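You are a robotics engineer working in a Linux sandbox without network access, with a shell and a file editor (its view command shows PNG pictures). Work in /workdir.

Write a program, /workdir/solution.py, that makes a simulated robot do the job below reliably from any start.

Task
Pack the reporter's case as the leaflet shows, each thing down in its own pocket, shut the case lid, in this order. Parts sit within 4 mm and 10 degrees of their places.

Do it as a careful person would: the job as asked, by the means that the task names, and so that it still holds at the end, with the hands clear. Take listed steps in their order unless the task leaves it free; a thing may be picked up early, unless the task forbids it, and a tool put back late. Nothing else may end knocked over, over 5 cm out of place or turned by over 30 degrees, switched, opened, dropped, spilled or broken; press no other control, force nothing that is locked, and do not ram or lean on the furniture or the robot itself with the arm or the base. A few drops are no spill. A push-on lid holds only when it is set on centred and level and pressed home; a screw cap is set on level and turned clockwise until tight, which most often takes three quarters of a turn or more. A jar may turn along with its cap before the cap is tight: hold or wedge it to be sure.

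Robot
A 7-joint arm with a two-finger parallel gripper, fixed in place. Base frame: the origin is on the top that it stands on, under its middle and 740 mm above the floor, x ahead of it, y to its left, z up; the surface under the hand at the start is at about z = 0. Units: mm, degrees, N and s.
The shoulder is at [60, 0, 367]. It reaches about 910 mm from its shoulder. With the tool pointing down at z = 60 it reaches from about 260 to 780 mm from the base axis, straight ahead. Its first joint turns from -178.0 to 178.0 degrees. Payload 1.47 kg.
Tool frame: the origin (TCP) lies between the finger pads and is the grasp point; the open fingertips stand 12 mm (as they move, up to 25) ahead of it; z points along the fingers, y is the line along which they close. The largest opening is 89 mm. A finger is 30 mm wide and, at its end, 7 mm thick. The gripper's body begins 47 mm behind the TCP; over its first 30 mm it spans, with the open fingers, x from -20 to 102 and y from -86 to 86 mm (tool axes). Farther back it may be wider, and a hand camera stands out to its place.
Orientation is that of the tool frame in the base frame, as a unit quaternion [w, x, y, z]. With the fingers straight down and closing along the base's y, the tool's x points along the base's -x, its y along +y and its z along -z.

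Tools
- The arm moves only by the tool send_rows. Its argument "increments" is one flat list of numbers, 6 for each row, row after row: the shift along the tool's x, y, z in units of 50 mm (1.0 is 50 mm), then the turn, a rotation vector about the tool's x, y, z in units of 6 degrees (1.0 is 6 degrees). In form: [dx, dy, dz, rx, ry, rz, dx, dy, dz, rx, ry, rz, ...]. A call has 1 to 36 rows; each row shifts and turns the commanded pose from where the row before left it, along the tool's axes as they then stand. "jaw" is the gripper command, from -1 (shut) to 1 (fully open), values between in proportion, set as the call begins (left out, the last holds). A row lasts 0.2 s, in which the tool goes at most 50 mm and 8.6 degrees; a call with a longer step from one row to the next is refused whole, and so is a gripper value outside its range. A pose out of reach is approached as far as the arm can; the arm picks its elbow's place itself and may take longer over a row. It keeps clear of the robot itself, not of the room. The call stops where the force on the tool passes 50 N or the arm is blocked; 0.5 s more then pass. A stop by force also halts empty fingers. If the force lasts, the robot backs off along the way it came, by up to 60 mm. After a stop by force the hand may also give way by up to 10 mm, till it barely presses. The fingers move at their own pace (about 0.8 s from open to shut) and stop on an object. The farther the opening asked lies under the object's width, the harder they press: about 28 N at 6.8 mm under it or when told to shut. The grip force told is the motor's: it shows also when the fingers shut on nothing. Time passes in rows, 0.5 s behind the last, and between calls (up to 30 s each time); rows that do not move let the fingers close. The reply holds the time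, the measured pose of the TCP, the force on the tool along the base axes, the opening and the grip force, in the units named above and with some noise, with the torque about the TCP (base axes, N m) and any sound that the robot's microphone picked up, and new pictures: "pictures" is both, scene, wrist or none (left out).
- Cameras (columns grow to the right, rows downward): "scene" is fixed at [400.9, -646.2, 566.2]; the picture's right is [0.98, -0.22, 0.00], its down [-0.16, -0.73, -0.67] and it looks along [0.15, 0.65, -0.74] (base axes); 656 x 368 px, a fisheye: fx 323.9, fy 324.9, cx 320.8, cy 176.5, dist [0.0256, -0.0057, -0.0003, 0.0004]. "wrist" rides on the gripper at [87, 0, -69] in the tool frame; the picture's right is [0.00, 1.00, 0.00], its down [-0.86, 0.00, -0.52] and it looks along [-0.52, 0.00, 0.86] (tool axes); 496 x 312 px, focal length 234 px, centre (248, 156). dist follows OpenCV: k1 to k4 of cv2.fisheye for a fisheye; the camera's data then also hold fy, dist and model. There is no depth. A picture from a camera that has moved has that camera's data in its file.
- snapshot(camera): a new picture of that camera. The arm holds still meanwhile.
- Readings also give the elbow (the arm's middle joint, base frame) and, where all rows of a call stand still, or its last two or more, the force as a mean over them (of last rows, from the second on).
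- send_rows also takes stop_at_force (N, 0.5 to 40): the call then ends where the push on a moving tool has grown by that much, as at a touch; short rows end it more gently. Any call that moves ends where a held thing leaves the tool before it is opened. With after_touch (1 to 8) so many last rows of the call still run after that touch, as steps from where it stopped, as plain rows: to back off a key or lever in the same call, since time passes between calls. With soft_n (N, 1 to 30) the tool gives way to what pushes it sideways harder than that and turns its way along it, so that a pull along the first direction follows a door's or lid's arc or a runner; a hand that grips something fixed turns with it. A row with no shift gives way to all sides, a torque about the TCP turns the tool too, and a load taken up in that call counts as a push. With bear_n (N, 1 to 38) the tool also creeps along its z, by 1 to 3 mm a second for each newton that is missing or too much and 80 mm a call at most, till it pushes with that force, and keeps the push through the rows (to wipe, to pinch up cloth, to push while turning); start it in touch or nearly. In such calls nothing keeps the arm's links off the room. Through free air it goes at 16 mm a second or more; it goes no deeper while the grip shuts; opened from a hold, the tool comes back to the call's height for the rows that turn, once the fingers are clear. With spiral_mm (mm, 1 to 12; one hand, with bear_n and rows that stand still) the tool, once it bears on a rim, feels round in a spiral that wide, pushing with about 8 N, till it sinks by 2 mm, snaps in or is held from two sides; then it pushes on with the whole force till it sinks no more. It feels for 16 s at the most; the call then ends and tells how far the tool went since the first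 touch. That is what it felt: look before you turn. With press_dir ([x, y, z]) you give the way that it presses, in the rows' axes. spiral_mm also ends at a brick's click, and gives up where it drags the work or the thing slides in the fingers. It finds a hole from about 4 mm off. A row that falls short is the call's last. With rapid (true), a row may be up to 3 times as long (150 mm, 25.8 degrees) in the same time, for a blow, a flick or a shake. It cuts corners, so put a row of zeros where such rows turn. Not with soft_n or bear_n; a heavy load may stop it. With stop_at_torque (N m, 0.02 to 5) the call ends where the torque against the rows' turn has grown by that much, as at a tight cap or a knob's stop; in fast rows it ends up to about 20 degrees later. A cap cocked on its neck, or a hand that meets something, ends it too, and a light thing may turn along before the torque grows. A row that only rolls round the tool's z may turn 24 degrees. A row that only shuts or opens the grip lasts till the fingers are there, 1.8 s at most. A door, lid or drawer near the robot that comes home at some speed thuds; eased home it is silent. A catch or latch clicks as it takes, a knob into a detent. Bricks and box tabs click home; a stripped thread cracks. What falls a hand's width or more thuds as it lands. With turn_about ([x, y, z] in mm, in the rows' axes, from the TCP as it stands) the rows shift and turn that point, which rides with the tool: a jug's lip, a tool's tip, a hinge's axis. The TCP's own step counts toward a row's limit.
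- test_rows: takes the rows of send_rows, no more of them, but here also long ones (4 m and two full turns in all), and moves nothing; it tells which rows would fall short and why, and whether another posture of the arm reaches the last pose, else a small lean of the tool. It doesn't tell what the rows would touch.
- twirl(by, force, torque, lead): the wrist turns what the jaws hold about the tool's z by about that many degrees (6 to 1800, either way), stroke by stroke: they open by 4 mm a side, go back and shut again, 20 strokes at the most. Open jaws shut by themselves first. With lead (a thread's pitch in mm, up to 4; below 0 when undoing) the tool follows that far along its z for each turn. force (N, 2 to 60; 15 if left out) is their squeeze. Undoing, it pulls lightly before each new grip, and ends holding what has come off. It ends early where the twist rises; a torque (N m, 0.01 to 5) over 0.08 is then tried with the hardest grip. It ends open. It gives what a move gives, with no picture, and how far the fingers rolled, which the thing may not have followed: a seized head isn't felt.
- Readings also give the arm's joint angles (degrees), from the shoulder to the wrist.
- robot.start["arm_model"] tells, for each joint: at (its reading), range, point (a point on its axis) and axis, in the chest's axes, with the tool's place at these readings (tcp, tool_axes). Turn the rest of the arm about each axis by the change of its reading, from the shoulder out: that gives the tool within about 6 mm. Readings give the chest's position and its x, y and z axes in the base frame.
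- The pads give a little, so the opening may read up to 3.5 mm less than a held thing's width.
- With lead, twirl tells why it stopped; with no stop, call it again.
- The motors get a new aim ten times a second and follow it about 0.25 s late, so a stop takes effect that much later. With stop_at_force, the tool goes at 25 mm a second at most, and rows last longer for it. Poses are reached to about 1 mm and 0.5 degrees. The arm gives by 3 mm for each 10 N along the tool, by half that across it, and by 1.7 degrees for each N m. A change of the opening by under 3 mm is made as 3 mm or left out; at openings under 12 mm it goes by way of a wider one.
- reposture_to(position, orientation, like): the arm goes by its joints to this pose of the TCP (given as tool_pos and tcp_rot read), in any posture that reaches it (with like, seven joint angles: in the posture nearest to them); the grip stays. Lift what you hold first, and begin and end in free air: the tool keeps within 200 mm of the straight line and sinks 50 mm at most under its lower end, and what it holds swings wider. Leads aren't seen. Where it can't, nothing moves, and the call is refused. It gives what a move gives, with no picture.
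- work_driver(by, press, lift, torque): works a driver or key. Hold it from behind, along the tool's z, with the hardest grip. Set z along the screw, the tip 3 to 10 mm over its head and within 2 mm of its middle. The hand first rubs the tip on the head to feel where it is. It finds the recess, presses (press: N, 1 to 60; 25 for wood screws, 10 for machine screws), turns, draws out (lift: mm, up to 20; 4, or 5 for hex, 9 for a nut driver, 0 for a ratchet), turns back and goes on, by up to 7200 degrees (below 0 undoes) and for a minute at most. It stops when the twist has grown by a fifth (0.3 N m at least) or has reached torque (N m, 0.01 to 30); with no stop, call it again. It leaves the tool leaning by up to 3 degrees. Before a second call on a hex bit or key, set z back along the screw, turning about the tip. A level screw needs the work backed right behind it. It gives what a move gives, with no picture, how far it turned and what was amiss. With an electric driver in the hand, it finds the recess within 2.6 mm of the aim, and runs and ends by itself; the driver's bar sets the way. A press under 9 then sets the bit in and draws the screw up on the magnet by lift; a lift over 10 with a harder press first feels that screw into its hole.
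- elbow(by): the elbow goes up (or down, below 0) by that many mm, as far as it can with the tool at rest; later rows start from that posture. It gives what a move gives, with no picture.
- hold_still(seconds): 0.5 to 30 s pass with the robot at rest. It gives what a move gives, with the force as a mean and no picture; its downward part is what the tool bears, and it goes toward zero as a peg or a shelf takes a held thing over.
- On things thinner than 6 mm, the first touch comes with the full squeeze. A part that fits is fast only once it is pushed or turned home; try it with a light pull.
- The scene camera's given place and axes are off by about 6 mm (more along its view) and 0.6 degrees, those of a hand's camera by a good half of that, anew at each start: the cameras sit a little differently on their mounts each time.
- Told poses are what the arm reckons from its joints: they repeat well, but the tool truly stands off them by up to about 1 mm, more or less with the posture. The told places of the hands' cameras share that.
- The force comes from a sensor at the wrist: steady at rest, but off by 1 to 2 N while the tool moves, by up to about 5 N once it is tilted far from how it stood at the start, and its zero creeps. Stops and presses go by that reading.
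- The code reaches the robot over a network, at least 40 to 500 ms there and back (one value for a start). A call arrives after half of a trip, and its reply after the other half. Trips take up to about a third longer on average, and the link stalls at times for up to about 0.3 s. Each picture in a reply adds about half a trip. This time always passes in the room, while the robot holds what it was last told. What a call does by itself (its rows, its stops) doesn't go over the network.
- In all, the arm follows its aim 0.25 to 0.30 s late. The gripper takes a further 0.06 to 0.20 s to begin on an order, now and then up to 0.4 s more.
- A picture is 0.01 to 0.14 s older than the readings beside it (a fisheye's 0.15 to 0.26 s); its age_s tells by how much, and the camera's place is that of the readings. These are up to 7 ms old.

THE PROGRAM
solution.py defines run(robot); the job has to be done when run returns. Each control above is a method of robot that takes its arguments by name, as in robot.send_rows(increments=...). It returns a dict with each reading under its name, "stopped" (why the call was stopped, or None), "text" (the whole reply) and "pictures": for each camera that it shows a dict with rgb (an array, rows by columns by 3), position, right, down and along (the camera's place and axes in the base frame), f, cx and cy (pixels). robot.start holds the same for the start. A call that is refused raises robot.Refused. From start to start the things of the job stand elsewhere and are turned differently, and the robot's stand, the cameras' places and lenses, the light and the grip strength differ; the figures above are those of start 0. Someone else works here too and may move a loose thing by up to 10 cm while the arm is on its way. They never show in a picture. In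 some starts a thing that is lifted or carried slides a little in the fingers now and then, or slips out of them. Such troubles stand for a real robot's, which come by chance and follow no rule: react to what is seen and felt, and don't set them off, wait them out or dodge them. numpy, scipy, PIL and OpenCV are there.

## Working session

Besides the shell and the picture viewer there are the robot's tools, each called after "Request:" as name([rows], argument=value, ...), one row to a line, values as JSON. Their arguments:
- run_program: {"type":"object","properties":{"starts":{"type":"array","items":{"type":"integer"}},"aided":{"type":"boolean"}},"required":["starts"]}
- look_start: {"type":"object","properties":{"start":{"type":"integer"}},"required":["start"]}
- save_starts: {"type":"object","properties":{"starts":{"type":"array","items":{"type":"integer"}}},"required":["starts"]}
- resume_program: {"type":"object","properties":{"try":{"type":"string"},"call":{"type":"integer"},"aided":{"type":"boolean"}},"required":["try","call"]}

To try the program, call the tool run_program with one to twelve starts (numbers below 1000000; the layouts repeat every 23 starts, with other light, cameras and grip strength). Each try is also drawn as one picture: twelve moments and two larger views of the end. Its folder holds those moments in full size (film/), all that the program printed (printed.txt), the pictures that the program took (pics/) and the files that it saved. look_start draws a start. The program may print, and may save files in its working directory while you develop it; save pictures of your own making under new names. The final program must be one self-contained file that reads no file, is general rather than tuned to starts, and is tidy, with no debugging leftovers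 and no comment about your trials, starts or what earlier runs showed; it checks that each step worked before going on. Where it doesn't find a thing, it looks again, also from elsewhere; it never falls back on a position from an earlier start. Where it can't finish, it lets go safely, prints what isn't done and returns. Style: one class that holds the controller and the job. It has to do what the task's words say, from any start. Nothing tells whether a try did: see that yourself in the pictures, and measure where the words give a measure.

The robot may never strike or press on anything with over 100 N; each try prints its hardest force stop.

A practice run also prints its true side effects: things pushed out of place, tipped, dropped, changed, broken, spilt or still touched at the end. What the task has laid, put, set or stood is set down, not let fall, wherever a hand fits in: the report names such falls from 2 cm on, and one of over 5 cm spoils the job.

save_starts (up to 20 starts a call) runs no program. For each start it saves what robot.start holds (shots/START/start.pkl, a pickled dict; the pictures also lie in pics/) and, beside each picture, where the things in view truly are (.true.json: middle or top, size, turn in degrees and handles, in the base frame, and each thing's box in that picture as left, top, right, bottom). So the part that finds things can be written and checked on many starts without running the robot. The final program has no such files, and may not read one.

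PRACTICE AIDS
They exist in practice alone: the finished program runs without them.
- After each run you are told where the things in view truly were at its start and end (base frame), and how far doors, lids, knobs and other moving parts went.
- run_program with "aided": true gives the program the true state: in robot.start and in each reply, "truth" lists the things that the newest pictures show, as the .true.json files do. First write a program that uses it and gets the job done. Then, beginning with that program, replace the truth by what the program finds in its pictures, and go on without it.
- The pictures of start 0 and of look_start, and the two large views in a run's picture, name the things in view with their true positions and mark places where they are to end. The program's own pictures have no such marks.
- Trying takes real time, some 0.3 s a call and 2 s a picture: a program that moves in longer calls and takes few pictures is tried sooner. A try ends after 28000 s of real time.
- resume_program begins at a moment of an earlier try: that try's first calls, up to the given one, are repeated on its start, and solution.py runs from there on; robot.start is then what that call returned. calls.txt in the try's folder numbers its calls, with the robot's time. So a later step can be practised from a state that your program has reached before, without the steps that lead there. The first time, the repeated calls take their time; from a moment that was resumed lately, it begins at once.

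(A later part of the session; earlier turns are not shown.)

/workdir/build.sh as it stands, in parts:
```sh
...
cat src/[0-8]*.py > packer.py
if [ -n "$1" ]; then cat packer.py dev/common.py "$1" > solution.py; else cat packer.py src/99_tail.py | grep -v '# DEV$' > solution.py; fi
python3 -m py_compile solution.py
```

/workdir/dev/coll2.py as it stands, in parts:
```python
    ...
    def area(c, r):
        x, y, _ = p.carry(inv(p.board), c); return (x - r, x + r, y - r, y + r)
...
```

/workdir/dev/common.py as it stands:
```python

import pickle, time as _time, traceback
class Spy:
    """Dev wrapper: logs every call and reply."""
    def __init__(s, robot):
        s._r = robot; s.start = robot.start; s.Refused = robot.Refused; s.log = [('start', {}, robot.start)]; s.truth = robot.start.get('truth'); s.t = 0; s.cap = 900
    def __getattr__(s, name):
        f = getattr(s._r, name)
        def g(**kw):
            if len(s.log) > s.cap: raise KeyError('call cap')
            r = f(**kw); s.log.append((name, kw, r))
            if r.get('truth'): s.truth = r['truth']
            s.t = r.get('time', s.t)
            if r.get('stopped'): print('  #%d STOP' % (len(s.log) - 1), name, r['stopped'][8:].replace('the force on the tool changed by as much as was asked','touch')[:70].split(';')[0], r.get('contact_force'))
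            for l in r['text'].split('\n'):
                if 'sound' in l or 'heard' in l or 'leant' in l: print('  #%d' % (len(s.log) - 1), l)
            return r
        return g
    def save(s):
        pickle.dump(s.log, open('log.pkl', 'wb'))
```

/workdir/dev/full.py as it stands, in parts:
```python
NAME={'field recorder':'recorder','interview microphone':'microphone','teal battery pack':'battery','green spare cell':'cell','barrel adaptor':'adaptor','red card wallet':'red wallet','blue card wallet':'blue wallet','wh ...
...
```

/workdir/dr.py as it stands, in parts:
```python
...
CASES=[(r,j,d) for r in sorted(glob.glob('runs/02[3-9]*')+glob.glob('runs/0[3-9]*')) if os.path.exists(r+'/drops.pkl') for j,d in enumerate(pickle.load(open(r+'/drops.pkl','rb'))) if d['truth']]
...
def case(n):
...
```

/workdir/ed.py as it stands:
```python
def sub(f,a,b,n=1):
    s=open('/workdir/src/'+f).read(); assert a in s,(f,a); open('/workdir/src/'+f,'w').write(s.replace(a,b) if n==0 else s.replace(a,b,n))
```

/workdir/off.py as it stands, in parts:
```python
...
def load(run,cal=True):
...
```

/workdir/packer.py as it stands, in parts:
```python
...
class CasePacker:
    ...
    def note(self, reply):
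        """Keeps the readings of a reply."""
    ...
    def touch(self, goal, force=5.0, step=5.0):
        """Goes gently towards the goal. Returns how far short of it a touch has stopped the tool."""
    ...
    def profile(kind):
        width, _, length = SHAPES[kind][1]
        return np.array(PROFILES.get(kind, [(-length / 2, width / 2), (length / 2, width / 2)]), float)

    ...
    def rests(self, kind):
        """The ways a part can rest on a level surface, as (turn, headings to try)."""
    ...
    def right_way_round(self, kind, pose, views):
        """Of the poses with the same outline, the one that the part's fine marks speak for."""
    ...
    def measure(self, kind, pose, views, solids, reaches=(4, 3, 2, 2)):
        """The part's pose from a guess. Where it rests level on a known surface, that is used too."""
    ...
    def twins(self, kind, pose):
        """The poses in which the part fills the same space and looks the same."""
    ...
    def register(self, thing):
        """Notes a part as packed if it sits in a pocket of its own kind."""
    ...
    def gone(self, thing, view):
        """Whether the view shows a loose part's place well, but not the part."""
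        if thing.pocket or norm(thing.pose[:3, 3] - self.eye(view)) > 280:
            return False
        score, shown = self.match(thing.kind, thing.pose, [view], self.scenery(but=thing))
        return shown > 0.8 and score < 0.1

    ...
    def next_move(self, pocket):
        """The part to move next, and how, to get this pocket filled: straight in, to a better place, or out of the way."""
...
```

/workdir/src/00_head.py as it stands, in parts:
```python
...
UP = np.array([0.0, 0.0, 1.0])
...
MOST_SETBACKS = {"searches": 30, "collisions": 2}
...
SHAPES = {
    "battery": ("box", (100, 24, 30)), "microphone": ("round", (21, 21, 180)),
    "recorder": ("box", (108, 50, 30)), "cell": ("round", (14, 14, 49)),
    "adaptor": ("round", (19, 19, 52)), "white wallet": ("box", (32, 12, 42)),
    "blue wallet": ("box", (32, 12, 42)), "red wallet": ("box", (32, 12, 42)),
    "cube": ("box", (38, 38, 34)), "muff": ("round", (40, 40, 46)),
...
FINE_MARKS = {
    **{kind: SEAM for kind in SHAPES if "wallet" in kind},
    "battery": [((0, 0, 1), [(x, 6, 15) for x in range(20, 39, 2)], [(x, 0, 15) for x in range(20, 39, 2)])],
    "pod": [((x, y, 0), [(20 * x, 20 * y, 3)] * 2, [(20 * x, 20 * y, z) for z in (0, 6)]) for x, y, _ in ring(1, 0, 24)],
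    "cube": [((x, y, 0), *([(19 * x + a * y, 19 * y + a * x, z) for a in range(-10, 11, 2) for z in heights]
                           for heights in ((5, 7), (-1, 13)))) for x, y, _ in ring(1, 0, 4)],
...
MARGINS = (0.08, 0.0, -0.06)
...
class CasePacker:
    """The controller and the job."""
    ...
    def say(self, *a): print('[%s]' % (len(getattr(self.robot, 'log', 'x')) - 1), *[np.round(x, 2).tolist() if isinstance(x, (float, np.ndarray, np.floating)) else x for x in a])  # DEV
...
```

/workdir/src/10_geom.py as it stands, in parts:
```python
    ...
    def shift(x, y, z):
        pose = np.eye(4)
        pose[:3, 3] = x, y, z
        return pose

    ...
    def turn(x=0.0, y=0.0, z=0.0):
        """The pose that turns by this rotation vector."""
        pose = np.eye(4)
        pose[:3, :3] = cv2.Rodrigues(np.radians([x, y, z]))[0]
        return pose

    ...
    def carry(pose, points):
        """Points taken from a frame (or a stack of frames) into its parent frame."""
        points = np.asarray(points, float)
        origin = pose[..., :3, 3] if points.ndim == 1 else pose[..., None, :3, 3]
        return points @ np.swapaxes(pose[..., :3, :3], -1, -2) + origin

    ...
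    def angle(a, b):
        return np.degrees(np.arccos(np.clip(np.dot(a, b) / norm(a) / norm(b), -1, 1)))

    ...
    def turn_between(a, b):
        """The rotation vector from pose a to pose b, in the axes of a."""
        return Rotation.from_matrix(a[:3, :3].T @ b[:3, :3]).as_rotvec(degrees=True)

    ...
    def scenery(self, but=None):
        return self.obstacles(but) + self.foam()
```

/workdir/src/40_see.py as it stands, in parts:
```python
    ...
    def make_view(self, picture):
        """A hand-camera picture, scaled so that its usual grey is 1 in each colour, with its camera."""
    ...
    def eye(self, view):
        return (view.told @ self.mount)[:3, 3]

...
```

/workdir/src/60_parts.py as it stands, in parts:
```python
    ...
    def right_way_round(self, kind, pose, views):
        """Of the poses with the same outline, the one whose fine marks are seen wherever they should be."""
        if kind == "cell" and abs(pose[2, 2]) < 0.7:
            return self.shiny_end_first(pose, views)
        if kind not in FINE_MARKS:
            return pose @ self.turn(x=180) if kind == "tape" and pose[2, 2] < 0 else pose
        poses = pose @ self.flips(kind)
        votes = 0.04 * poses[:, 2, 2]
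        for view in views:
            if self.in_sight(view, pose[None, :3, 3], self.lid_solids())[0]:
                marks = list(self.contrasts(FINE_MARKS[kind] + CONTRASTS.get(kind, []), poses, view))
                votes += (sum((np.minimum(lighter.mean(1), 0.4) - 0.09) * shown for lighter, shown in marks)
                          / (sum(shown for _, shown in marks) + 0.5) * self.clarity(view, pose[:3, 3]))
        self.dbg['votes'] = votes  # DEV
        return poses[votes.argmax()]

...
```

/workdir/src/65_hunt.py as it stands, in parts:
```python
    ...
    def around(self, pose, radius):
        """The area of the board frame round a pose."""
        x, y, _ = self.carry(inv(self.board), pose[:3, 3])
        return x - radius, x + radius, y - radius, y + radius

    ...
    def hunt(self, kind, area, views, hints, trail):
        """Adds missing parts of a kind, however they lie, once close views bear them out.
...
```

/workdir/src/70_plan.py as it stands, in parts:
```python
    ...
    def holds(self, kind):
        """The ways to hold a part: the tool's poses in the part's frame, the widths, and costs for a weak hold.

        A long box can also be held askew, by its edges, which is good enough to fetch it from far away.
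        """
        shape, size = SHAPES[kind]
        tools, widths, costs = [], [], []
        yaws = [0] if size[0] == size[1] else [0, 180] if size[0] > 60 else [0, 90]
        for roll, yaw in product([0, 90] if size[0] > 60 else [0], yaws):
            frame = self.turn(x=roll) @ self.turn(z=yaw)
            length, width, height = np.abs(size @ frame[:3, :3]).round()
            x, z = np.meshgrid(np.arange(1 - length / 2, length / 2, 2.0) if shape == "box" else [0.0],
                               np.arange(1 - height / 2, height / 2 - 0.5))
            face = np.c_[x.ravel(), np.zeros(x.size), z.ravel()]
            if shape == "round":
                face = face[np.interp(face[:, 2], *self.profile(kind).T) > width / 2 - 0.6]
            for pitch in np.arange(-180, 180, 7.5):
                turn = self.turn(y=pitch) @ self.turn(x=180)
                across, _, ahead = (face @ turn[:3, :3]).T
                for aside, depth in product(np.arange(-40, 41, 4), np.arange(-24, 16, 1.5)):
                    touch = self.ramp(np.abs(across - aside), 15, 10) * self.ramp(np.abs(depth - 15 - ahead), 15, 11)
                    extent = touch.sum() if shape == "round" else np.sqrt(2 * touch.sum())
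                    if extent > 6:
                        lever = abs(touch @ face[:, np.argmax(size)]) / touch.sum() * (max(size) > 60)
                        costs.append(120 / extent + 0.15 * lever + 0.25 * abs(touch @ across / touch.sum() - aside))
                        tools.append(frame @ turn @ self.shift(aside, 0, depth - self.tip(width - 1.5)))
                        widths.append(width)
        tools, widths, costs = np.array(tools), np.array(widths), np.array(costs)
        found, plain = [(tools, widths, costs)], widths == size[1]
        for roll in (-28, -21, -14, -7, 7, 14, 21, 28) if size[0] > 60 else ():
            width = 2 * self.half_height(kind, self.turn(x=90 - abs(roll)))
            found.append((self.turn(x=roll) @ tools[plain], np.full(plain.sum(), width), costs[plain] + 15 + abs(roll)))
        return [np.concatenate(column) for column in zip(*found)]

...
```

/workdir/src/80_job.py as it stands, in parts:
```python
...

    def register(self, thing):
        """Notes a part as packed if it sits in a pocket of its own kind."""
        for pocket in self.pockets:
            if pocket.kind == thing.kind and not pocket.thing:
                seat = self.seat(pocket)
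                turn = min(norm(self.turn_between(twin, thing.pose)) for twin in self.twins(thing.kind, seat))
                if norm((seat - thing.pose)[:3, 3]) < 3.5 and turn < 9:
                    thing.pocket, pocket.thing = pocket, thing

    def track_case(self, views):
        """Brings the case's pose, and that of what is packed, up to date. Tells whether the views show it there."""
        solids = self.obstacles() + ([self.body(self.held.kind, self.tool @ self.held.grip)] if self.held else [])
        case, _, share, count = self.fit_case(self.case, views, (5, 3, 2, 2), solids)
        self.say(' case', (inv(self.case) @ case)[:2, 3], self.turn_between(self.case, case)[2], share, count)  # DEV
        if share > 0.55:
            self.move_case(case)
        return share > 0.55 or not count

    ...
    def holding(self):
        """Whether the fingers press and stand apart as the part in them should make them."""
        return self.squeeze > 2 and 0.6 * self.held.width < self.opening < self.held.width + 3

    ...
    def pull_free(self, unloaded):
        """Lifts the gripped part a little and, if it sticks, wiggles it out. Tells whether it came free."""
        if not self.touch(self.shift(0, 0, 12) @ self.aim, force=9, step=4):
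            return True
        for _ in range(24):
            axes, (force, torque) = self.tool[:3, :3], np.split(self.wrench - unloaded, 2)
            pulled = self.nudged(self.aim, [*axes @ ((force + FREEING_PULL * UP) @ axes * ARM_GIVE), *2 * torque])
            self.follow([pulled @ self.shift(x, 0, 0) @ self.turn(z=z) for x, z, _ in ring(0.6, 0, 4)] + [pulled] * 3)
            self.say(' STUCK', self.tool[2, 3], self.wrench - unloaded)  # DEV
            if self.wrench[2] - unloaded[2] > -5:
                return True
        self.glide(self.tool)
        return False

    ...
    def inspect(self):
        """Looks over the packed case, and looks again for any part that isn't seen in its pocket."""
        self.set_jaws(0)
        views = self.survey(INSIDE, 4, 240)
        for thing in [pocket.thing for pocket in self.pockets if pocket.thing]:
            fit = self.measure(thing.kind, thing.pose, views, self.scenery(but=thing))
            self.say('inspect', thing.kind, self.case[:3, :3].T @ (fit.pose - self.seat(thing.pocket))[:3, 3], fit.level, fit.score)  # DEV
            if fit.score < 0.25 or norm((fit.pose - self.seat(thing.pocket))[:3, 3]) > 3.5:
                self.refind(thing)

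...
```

```bash
cd /workdir && export OMP_NUM_THREADS=1 && cat > t_drop.py <<'E'
"""hunt (with recorded near views) + plan on the drop cases"""
from dr import *
import sys
from multiprocessing import Pool
cv2.setNumThreads(1)
def one(n):
    r,j,d=CASES[n];p,d,far,near=case(n);t=d['truth'];c=np.array(t['centre']);k=d['kind'];t0=time.time();ex=[]
    p.things=[q for q in p.things if not p.gone(q,far)]
    def survey(area,*a,**kw):
        m=p.carry(p.board,(np.mean(area[:2]),np.mean(area[2:]),0));ex.append(1);return list(near) if near and norm((m-c)[:2])<45 else []
    p.survey=survey;trail=Record(examined=[],fits=[],margin=MARGINS[0]);n0=len(p.things)
    p.hunt(k,p.around(p.shift(*d['place']),140),far,[],trail)
    s='%d %s x%d '%(n,k[:5],len(ex))
    if len(p.things)==n0: return s+'MISS %s'%[(round(f.score,2),round(norm(f.pose[:3,3]-c))) for f in trail.fits]
    th=min(p.things[n0:],key=lambda q:norm(q.pose[:3,3]-c));e=norm(th.pose[:3,3]-c);tilt=p.angle(th.pose[:3,2],UP)
    s+='%d'%(100*max(f.score for f in trail.fits))+(' ERR%.0f'%e if e>2 else '')+(' TILT%d/%d'%(tilt,t['tilt']) if abs(tilt-t['tilt'])>5 and k!='microphone' else '')+(' in' if th.pocket else '')
    if e<2: pickle.dump(th.pose,open(r+'/ref%d.pkl'%j,'wb'))
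    return s
if __name__=='__main__':
    N=[n for n in range(len(CASES)) if n not in(5,34)] if sys.argv[1]=='all' else eval(sys.argv[1])
    with Pool(2) as P: print(' | '.join(P.map(one,N,9)))
E
time python3 t_drop.py all > v/o0.txt 2>&1; cat v/o0.txt
```

```text
Still running in the background as job /tmp/bash_jobs.1000/c068b510f44e (pid 1702).
```

```bash
cd /workdir && cat v/o0.txt
```

```text
0 recor x1 75 | 1 cell x1 69 | 2 cell x1 81 | 3 adapt x1 73 | 4 adapt x1 63 in | 6 red w x1 85 in | 7 tape x1 82 | 8 batte x1 70 | 9 micro x1 78 | 10 cell x2 81 | 11 cell x1 71 | 12 cell x1 83 | 13 adapt x3 68 ERR90 | 14 adapt x2 73 ERR46 | 15 blue  x1 84 | 16 red w x1 91 | 17 pod x1 82 | 18 batte x1 79 | 19 micro x1 79 in | 20 cell x1 89 | 21 cell x1 84 | 22 adapt x1 68 | 23 adapt x1 63 | 24 adapt x1 60 | 25 white x1 97 | 26 blue  x1 91 | 27 muff x1 87 in | 28 pod x1 88 in | 29 tape x1 89 | 30 batte x1 72 | 31 micro x2 MISS [(np.float64(0.3), 237), (np.float64(0.36), 237)] | 32 cell x1 73 | 33 cell x2 MISS [(np.float64(0.36), 63), (np.float64(0.43), 1)] | 35 adapt x1 MISS [(np.float64(0.51), 0)] | 36 blue  x1 76 | 37 tape x1 80 in | 38 batte x1 81 in | 39 cell x1 76 | 40 cell x1 65 | 41 adapt x1 74 in | 42 white x1 97 | 43 red w x1 77 | 44 cube x1 87 | 45 muff x1 90 | 46 pod x1 78 | 47 tape x1 83 in | 48 micro x1 53 | 49 recor x1 59 | 50 cell x4 57 in | 51 cell x1 71 | 52 adapt x1 76 | 53 adapt x1 71 | 54 red w x1 85 | 55 pod x1 66
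```

```bash
cd /workdir && export OMP_NUM_THREADS=1 && cat > t_dp.py <<'E'
"""plans for the drop cases"""
from dr import *
import sys
from multiprocessing import Pool
cv2.setNumThreads(1)
def one(n):
    r,j,d=CASES[n];p,d,far,near=case(n);k=d['kind'];t0=time.time();ref=pickle.load(open(r+'/ref%d.pkl'%j,'rb'))
    p.things=[q for q in p.things if not p.gone(q,far) and norm((q.pose-ref)[:3,3])>12 and (q.kind!=k or q.pocket)]
    th=Record(kind=k,pose=ref,level=False,views=[],pocket=None);p.things.append(th);p.register(th)
    if th.pocket: return ''
    pk=[q for q in p.pockets if q.kind==k and not q.thing][0];t,pl=p.next_move(pk)
    return '%d %s %s %ds | '%(n,k[:5],'NONE' if not pl else '%s%s c%d w%d l%d'%('' if t is th else 'OTHER '+t.kind,'P' if pl.pocket else 'B%d'%p.angle(pl.target[:3,2],UP),pl.cost,pl.width,p.angle((pl.source@pl.hold)[:3,2],-UP)),time.time()-t0)
if __name__=='__main__':
    N=range(len(CASES)) if sys.argv[1]=='all' else eval(sys.argv[1])
    with Pool(2) as P: print(''.join(P.map(one,N,9)))
E
time python3 t_dp.py all
```

```text
0 recor P c8 w50 l0 5s | 1 cell B90 c17 w14 l10 25s | 2 cell B0 c27 w14 l26 3s | 3 adapt B0 c24 w19 l31 2s | 5 adapt B0 c27 w19 l26 3s | 7 tape P c27 w42 l14 1s | 8 batte P c13 w24 l27 4s | 9 micro P c31 w21 l16 1s | 10 cell B90 c4 w14 l0 20s | 11 cell B90 c18 w14 l10 19s | 12 cell B90 c14 w14 l0 22s | 13 adapt P c10 w19 l7 1s | 14 adapt P c12 w19 l7 1s | 15 blue  B0 c45 w32 l44 4s | 16 red w P c9 w12 l7 2s | 17 pod P c33 w40 l10 1s | 18 batte B90 c41 w30 l37 15s | 20 cell P c9 w14 l0 0s | 21 cell P c9 w14 l0 0s | 22 adapt B0 c25 w19 l24 3s | 23 adapt B0 c61 w19 l29 4s | 24 adapt B90 c31 w19 l19 14s | 25 white P c22 w12 l9 2s | 26 blue  P c11 w12 l0 2s | 29 tape P c22 w42 l7 1s | 30 batte P c7 w24 l0 4s | 31 micro P c30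 w21 l13 1s | 32 cell B0 c36 w14 l17 4s | 34 cell B0 c51 w14 l31 2s | 35 adapt P c10 w19 l7 1s | 36 blue  P c16 w12 l7 2s | 39 cell P c9 w14 l0 0s | 40 cell P c9 w14 l0 0s | 42 white B0 c29 w32 l28 3s | 43 red w B0 c52 w32 l37 4s | 44 cube P c19 w38 l0 1s | 45 muff B0 c35 w40 l37 1s | 46 pod B0 c40 w40 l31 1s | 48 micro P c34 w21 l19 1s | 49 recor P c52 w50 l46 4s | 51 cell P c8 w14 l0 1s | 52 adapt P c6 w19 l0 1s | 53 adapt P c6 w19 l0 1s | 54 red w B90 c28 w32 l30 33s | 55 pod P c19 w40 l0 1s | 
real	2m25.386s
user	4m4.473s
sys	0m5.411s
```

```bash
cd /workdir && export OMP_NUM_THREADS=1 && python3 - <<'E'
from ed import sub
sub('70_plan.py','''        A long box can also be held askew, by its edges, which is good enough to fetch it from far away.
''','''        A long box can also be held askew, by its edges, which is good enough to fetch it from far away,
        and a short part by its ends, to fetch it from beside a wall.
''')
sub('70_plan.py','''        for roll, yaw in product([0, 90] if size[0] > 60 else [0], yaws):
            frame = self.turn(x=roll) @ self.turn(z=yaw)
            length, width, height = np.abs(size @ frame[:3, :3]).round()
            x, z = np.meshgrid(np.arange(1 - length / 2, length / 2, 2.0) if shape == "box" else [0.0],
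                               np.arange(1 - height / 2, height / 2 - 0.5))
            face = np.c_[x.ravel(), np.zeros(x.size), z.ravel()]
            if shape == "round":
                face = face[np.interp(face[:, 2], *self.profile(kind).T) > width / 2 - 0.6]
''','''        for roll, yaw in [(0, yaw) for yaw in yaws] + [(90, yaw) for yaw in yaws if yaw != 90 and size[2] < 60]:
            frame, flat = self.turn(x=roll) @ self.turn(z=yaw), shape == "box" or roll > 0
            length, width, height = np.abs(size @ frame[:3, :3]).round()
            x, z = np.meshgrid(np.arange(1 - length / 2, length / 2, 2.0) if flat else [0.0],
                               np.arange(1 - height / 2, height / 2 - 0.5))
            face = np.c_[x.ravel(), np.zeros(x.size), z.ravel()]
            if shape == "round":
                face = face[norm(face, axis=1) < 0.4 * length if flat
                            else np.interp(face[:, 2], *self.profile(kind).T) > width / 2 - 0.6]
''')
sub('70_plan.py','extent = touch.sum() if shape == "round" else np.sqrt(2 * touch.sum())','extent = np.sqrt(2 * touch.sum()) if flat else touch.sum()')
sub('70_plan.py','''        tools, widths, costs = np.array(tools), np.array(widths), np.array(costs)
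''','''        tools, widths = np.array(tools), np.array(widths)
        costs = np.array(costs) + 20 * (widths == size[2]) * (size[0] < 60)
''')
sub('80_job.py','''        if not self.touch(self.shift(0, 0, 12) @ self.aim, force=9, step=4):
            return True
''','''        if not self.touch(self.shift(0, 0, 12) @ self.aim, force=9, step=4) or not self.holding():
            return True
''')
E
cat > t_wall.py <<'E'
"""synthetic: parts at walls"""
from dr import *
import sys
from multiprocessing import Pool
cv2.setNumThreads(1)
def one(a):
    n,k,rest,where=a
    p,d,far,near=case(n);t0=time.time();turn=p.rests(k)[rest][0]
    if k in('battery','recorder') or 'wallet' in k and rest==2: pass
    yaw={'side':0,'side2':0,'front':90,'rack':90,'lid':0}[where];T=p.turn(z=yaw)@turn
    h=np.abs(T[:3,:3])@SHAPES[k][1]/2
    x,y={'side':(20,-156-h[1]),'side2':(30,156+h[1]),'front':(101+h[0],-110),'rack':(-102+h[0],-280),'lid':(-60,156+h[1])}[where]
    ref=p.board@p.shift(x,y,10+h[2])@T
    p.things=[q for q in p.things if norm((q.pose-ref)[:3,3])>130 and q.kind!=k or q.pocket and q.kind!=k]
    th=Record(kind=k,pose=ref,level=False,views=[],pocket=None);p.things.append(th)
    pk=[q for q in p.pockets if q.kind==k][0];pk.thing=None;t,pl=p.next_move(pk)
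    return '%s/%d %s %s %ds | '%(k[:5],rest,where,'NONE' if not pl else '%s c%d w%d l%d'%('P' if pl.pocket else 'B%d'%p.angle(pl.target[:3,2],UP),pl.cost,pl.width,p.angle((pl.source@pl.hold)[:3,2],-UP)),time.time()-t0)
if __name__=='__main__':
    A=[(int(sys.argv[1]),k,r,w) for k,r,W in [('cell',1,'side front rack lid'),('cell',0,'side'),('adaptor',1,'side2 lid'),('red wallet',1,'side2 lid'),('red wallet',0,'side2'),('red wallet',2,'side2'),('cube',0,'side2'),('cube',1,'side2'),('muff',1,'side2'),('pod',1,'side2'),('tape',1,'side2'),('tape',0,'side2'),('battery',0,'side front'),('battery',3,'side'),('recorder',0,'side'),('microphone',0,'side')] for w in W.split()]
    with Pool(2) as P: print(''.join(P.map(one,A,1)))
E
time python3 t_wall.py 1
```

```text
Still running in the background as job /tmp/bash_jobs.1000/5aaaada7bb33 (pid 2000).
```

```bash
cat /tmp/bash_jobs.1000/5aaaada7bb33/std{out,err}
```

```text
cell/1 side B90 c41 w49 l0 31s | cell/1 front B90 c41 w49 l0 30s | cell/1 rack B90 c43 w49 l0 31s | cell/1 lid NONE 51s | cell/0 side P c11 w14 l0 1s | adapt/1 side2 B90 c39 w52 l4 17s | adapt/1 lid NONE 101s | red w/1 side2 B90 c15 w32 l0 27s | red w/1 lid B90 c37 w32 l7 18s | red w/0 side2 P c18 w32 l7 2s | red w/2 side2 B90 c39 w42 l0 43s | cube/0 side2 P c11 w38 l0 1s | cube/1 side2 B0 c52 w38 l59 4s | muff/1 side2 B90 c31 w46 l12 20s | pod/1 side2 B90 c31 w26 l9 16s | tape/1 side2 B90 c30 w25 l9 17s | tape/0 side2 P c23 w42 l7 1s | batte/0 side B0 c6 w50 l0 499s | batte/0 front NONE 490s | batte/3 side B0 c6 w50 l0 55s | recor/0 side B0 c65 w58 l27 87s | micro/0 side NONE 3s | 

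real	13m18.031s
user	25m33.612s
sys	0m11.583s
```

```bash
cd /workdir && export OMP_NUM_THREADS=1 && python3 - <<'E'
from ed import sub
s=open('src/80_job.py').read()
a=s.index('    def register(self');b=s.index('    def track_case')
s=s[:a]+'''    def sits(self, pose, pocket):
        """Whether a pose is that of the pocket's part, packed."""
        seat = self.seat(pocket)
        turn = min(norm(self.turn_between(twin, pose)) for twin in self.twins(pocket.kind, seat))
        return norm((seat - pose)[:3, 3]) < 3.5 and turn < 9

    def register(self, thing):
        """Notes a part as packed if it sits in a pocket of its own kind."""
        for pocket in self.pockets:
            if pocket.kind == thing.kind and not pocket.thing and self.sits(thing.pose, pocket):
                thing.pocket, pocket.thing = pocket, thing

'''+s[b:]
open('src/80_job.py','w').write(s)
sub('80_job.py','''            if fit.score < 0.25 or norm((fit.pose - self.seat(thing.pocket))[:3, 3]) > 3.5:''','''            if fit.score < 0.25 or not self.sits(self.right_way_round(thing.kind, fit.pose, views), thing.pocket):''')
E
cat > t_ins.py <<'E'
"""re-run the final inspection of logged runs"""
from off import *
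import sys,re
from multiprocessing import Pool
def one(r):
    if not os.path.exists(r+'/say.txt'): return r+' -'
    I=re.findall(r'\[(\d+)\] inspect',open(r+'/say.txt').read())
    if not I: return r+' no inspect'
    i=int(I[-1]);L=pickle.load(open(r+'/log.pkl','rb'));p=CasePacker(Record(start=L[0][2]));p.board,p.mount=pickle.load(open(r+'/cal2.pkl','rb'));p.dbg={};p.say=lambda *a:0
    S=pickle.load(open(r+'/states.pkl','rb'));p.case=S[max(S)][0];V=[]
    for k in range(i,0,-1):
        if 'wrist' in (L[k][2].get('pictures') or {}) and len(V)<4: p.note(L[k][2]);V.append(p.make_view(L[k][2]['pictures']['wrist']))
    for q in p.pockets: q.thing=Record(kind=q.kind,pose=p.seat(q),pocket=q);p.things.append(q.thing)
    s=r[5:]+' '
    for t in p.things:
        f=p.measure(t.kind,t.pose,V,p.scenery(but=t));po=p.right_way_round(t.kind,f.pose,V)
        s+='%s%d'%(t.kind[:2],f.score*100)+('/%d'%(100*(p.dbg['votes'][0]-p.dbg['votes'][1:].max())) if t.kind in FINE_MARKS else '')+('' if p.sits(po,t.pocket) else '!!')+' '
    return s
with Pool(2) as P: print('\n'.join(P.map(one,[r for a in sys.argv[1:] for r in sorted(glob.glob('runs/'+a))],1)))
E
python3 t_ins.py '021*' '013*' 022_start16 022_start19; cat dev/drop.py
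```

```text
021_start0 ba80/66 mi48 re78 ce41 ce42 ce40 ce39 ad67 ad72 ad65 wh97/22 bl84/8 re84/16 cu93/13 mu92 po77/38 ta88 
021_start10 ba81/69 mi77 re86 ce71 ce67 ce62 ce56 ad80 ad81 ad85 wh97/71 bl93/46 re92/40 cu90/1 mu97 po94/27 ta87 
021_start11 ba56/36 mi58 re57 ce37 ce50 ce55 ce59 ad73 ad76 ad70 wh97/23 bl81/30 re83/13 cu94/1 mu91 po88/20 ta91 
021_start13 ba60/50 mi72 re54 ce63 ce59 ce62 ce48 ad78 ad78 ad76 wh86/26 bl85/36 re89/14 cu84/11 mu95 po92/22 ta86 
021_start14 ba63/38 mi65 re58 ce46 ce57 ce57 ce61 ad77 ad80 ad75 wh91/41 bl80/51 re86/29 cu92/4 mu95 po92/30 ta88 
021_start15 ba70/46 mi61 re65 ce50 ce50 ce56 ce64 ad79 ad79 ad74 wh90/31 bl79/38 re83/26 cu93/5 mu96 po94/58 ta90 
021_start3 ba87/76 mi64 re82 ce67 ce50 ce47 ce42 ad84 ad85 ad74 wh97/68 bl81/27 re88/36 cu88/10 mu97 po92/48 ta90 
021_start9 ba49/33 mi55 re58 ce41 ce39 ce50 ce50 ad76 ad76 ad73 wh96/30 bl82/43 re86/3 cu94/9 mu88 po88/20 ta88 
runs/013_start13 -
runs/013_start15 -
013_start2 ba75/70 mi50 re84 ce51 ce58 ce49 ce41 ad75 ad74 ad76 wh94/15 bl86/11 re86/19 cu93/13 mu94 po82/62 ta83 
013_start4 ba62/41 mi66 re59 ce47 ce52 ce59 ce52 ad84 ad77 ad72 wh90/34 bl80/41 re83/19 cu89/16 mu94 po92/36 ta88 
013_start5 ba77/66 mi44 re78 ce43 ce48 ce44 ce45 ad79 ad79 ad72 wh97/18 bl82/12 re86/15 cu92/18 mu94 po87/37 ta88 
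013_start6 ba82/63 mi48 re88 ce66 ce64 ce55 ce56 ad85 ad82 ad72 wh95/43 bl85/36 re87/15 cu87/17 mu94 po91/48 ta91 
013_start7 ba79/70 mi53 re85 ce57 ce48 ce48 ce48 ad82 ad85 ad74 wh98/46 bl81/34 re85/39 cu90/7 mu95 po91/45 ta88 
013_start8 ba85/71 mi63 re84 ce63 ce50 ce47 ce40 ad83 ad85 ad72 wh93/7 bl80/24 re89/29 cu94/0 mu94 po90/73 ta90 
runs/022_start16 no inspect
022_start19 ba77/-10!! mi20 re56 ce59 ce65 ce44 ce6!! ad82 ad83 ad8 wh93/44 bl86/25 re87/15 cu90/6 mu96 po7/33!! ta91 
NAME={'field recorder':'recorder','interview microphone':'microphone','teal battery pack':'battery','green spare cell':'cell','barrel adaptor':'adaptor','red card wallet':'red wallet','blue card wallet':'blue wallet','white card wallet':'white wallet','gaffer tape roll':'tape','purple earphone pod':'pod','yellow wind muff':'muff','news cube':'cube'}
DROP = 0.6
def run(robot):
    import io, contextlib, re, copy
    robot = Spy(robot); p = CasePacker(robot); t0 = _time.time(); p.dbg = {}; out = io.StringIO(); states = {}
    nm = p.next_move
    def next_move(pocket):
        states[len(robot.log) - 1] = (p.case, p.board, p.mount, [(t.kind, t.pose, t.level, p.pockets.index(t.pocket) if 0 else [i for i, q in enumerate(p.pockets) if q is t.pocket]) for t in p.things], list(p.barred))
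        return nm(pocket)
    p.next_move = next_move
    rng = np.random.default_rng(int(abs(robot.start['pictures']['wrist']['rgb'].astype(int).sum())) % 99991); br = p.bring; dropped = {}
    robot.cap = 1700; MOST_SETBACKS['searches'] = 60
    def bring(plan):
        k = p.held.kind
        if plan.pocket and id(plan.pocket) not in dropped and rng.random() < DROP:
            dropped[id(plan.pocket)] = 1
            st = p.route(p.over(plan.target, CARRY_HEIGHT)); u = rng.uniform(-0.1, 1.25)
            if st and len(st) == 1:
                j = p.joints + (st[0][1] - p.joints) * np.clip(u, 0, 1); j2 = p.joints + (st[0][1] - p.joints) * np.clip(u + .3, 0, 1)
                p.swing(p.links(j)[0] if u < 1 else st[0][0], j)
                print('[%d] DROP %s u=%.2f' % (len(robot.log), k, u))
                p.follow(p.line(p.aim, p.links(j2)[0], 45) if 0 < u < 1 else [p.aim], jaw=float(2 * (p.held.width + 8) / 89 - 1)); p.set_jaws(0)
                return False
        elif plan.pocket: dropped[id(plan.pocket)] = 1
        return br(plan)
    p.bring = bring
    try:
        with contextlib.redirect_stdout(out):
            p.do_job()
    except Exception:
        out.write(traceback.format_exc())
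    finally:
        robot.save(); pickle.dump((p.board, p.mount), open('cal2.pkl', 'wb')); pickle.dump(p.dbg.get('rec'), open('rec.pkl', 'wb')); pickle.dump(states, open('states.pkl', 'wb'))
        text = out.getvalue(); open('say.txt', 'w').write(text); L = text.strip().split('\n')
        print('; '.join(l[:44] for l in L[:-2] if re.search('leant|Giving|NO |REFUSED|refind|tap [39]|passed|blocked', l))[:900]); print('\n'.join(L[-2:]))
        print('END t=%.0f calls=%d real=%.0f takes=%d retaps=%d' % (robot.t, len(robot.log), _time.time() - t0, text.count('] take '), len(re.findall('tap [1-9]', text))))
```

```bash
cd /workdir && export OMP_NUM_THREADS=1 && python3 - <<'E'
from ed import sub
sub('60_parts.py','(np.minimum(lighter.mean(1), 0.4) - 0.09)','(lighter.mean(1) - 0.11)')
sub('60_parts.py','votes = 0.04 * poses','votes = 0.06 * poses')
s=open('dev/common.py').read()
s+='''def verdict(robot, p):
    """what the truth last showed of each pocket (aided runs)"""
    bad = []
    if not robot.truth or p.case is None: return ''
    for q in p.pockets:
        s = p.seat(q); T = [t for _, _, r in robot.log for t in r.get('truth') or [] if NAME.get(t['name']) == q.kind and norm(t['centre'] - s[:3, 3]) < 12]
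        if not T: bad.append(q.kind + ' absent'); continue
        t = T[-1]; e = norm(t['centre'] - s[:3, 3]); dy = (t['yaw'] - p.turn_between(np.eye(4), p.case)[2] - 90 + 180) % 360 - 180
        if e > 3 or (t['tilt'] > 5 and q.kind != 'microphone') or (max(SHAPES[q.kind][1]) > 60 and abs(dy) > 5): bad.append('%s e%.0f t%d y%d' % (q.kind, e, t['tilt'], dy))
    return 'TRUTH ' + (', '.join(bad) or 'ok')
'''
open('dev/common.py','w').write(s)
for f in ('dev/drop.py','dev/full.py'):
    s=open(f).read()
    s=s.replace("len(re.findall('tap [1-9]', text))))","len(re.findall('tap [1-9]', text))), verdict(robot, p))")
    s=s.replace("DROP = 0.6","DROP = 0.35").replace("robot.cap = 1700; MOST_SETBACKS['searches'] = 60","robot.cap = 1200").replace("print('\\n'.join(L[-2:]))","print('\\n'.join(L[-(5 if 'Traceback' in text else 1):]), 'drops', text.count('LOST'))")
    s=s.replace("[:900]","[:400]")
    open(f,'w').write(s)
E
python3 t_ins.py 021_start{9,10,11} 013_start8 022_start19; ./build.sh dev/drop.py
```

```text
021_start9 ba49/35 mi55 re58 ce41 ce39 ce50 ce50 ad76 ad76 ad73 wh96/34 bl82/46 re86/6 cu94/104 mu88 po88/23 ta88 
021_start10 ba81/72 mi77 re86 ce71 ce67 ce62 ce56 ad80 ad81 ad85 wh97/76 bl93/50 re92/44 cu90/160 mu97 po94/42 ta87 
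021_start11 ba56/38 mi58 re57 ce37 ce50 ce55 ce59 ad73 ad76 ad70 wh97/27 bl81/34 re83/17 cu94/104 mu91 po88/24 ta91 
013_start8 ba85/71 mi63 re84 ce63 ce50 ce47 ce40 ad83 ad85 ad72 wh93/11 bl80/28 re89/32 cu94/119 mu94 po90/82 ta90 
022_start19 ba77/-11!! mi20 re56 ce59 ce65 ce44 ce6!! ad82 ad83 ad8 wh93/48 bl86/29 re87/17 cu90/138 mu96 po7/37!! ta91 
```

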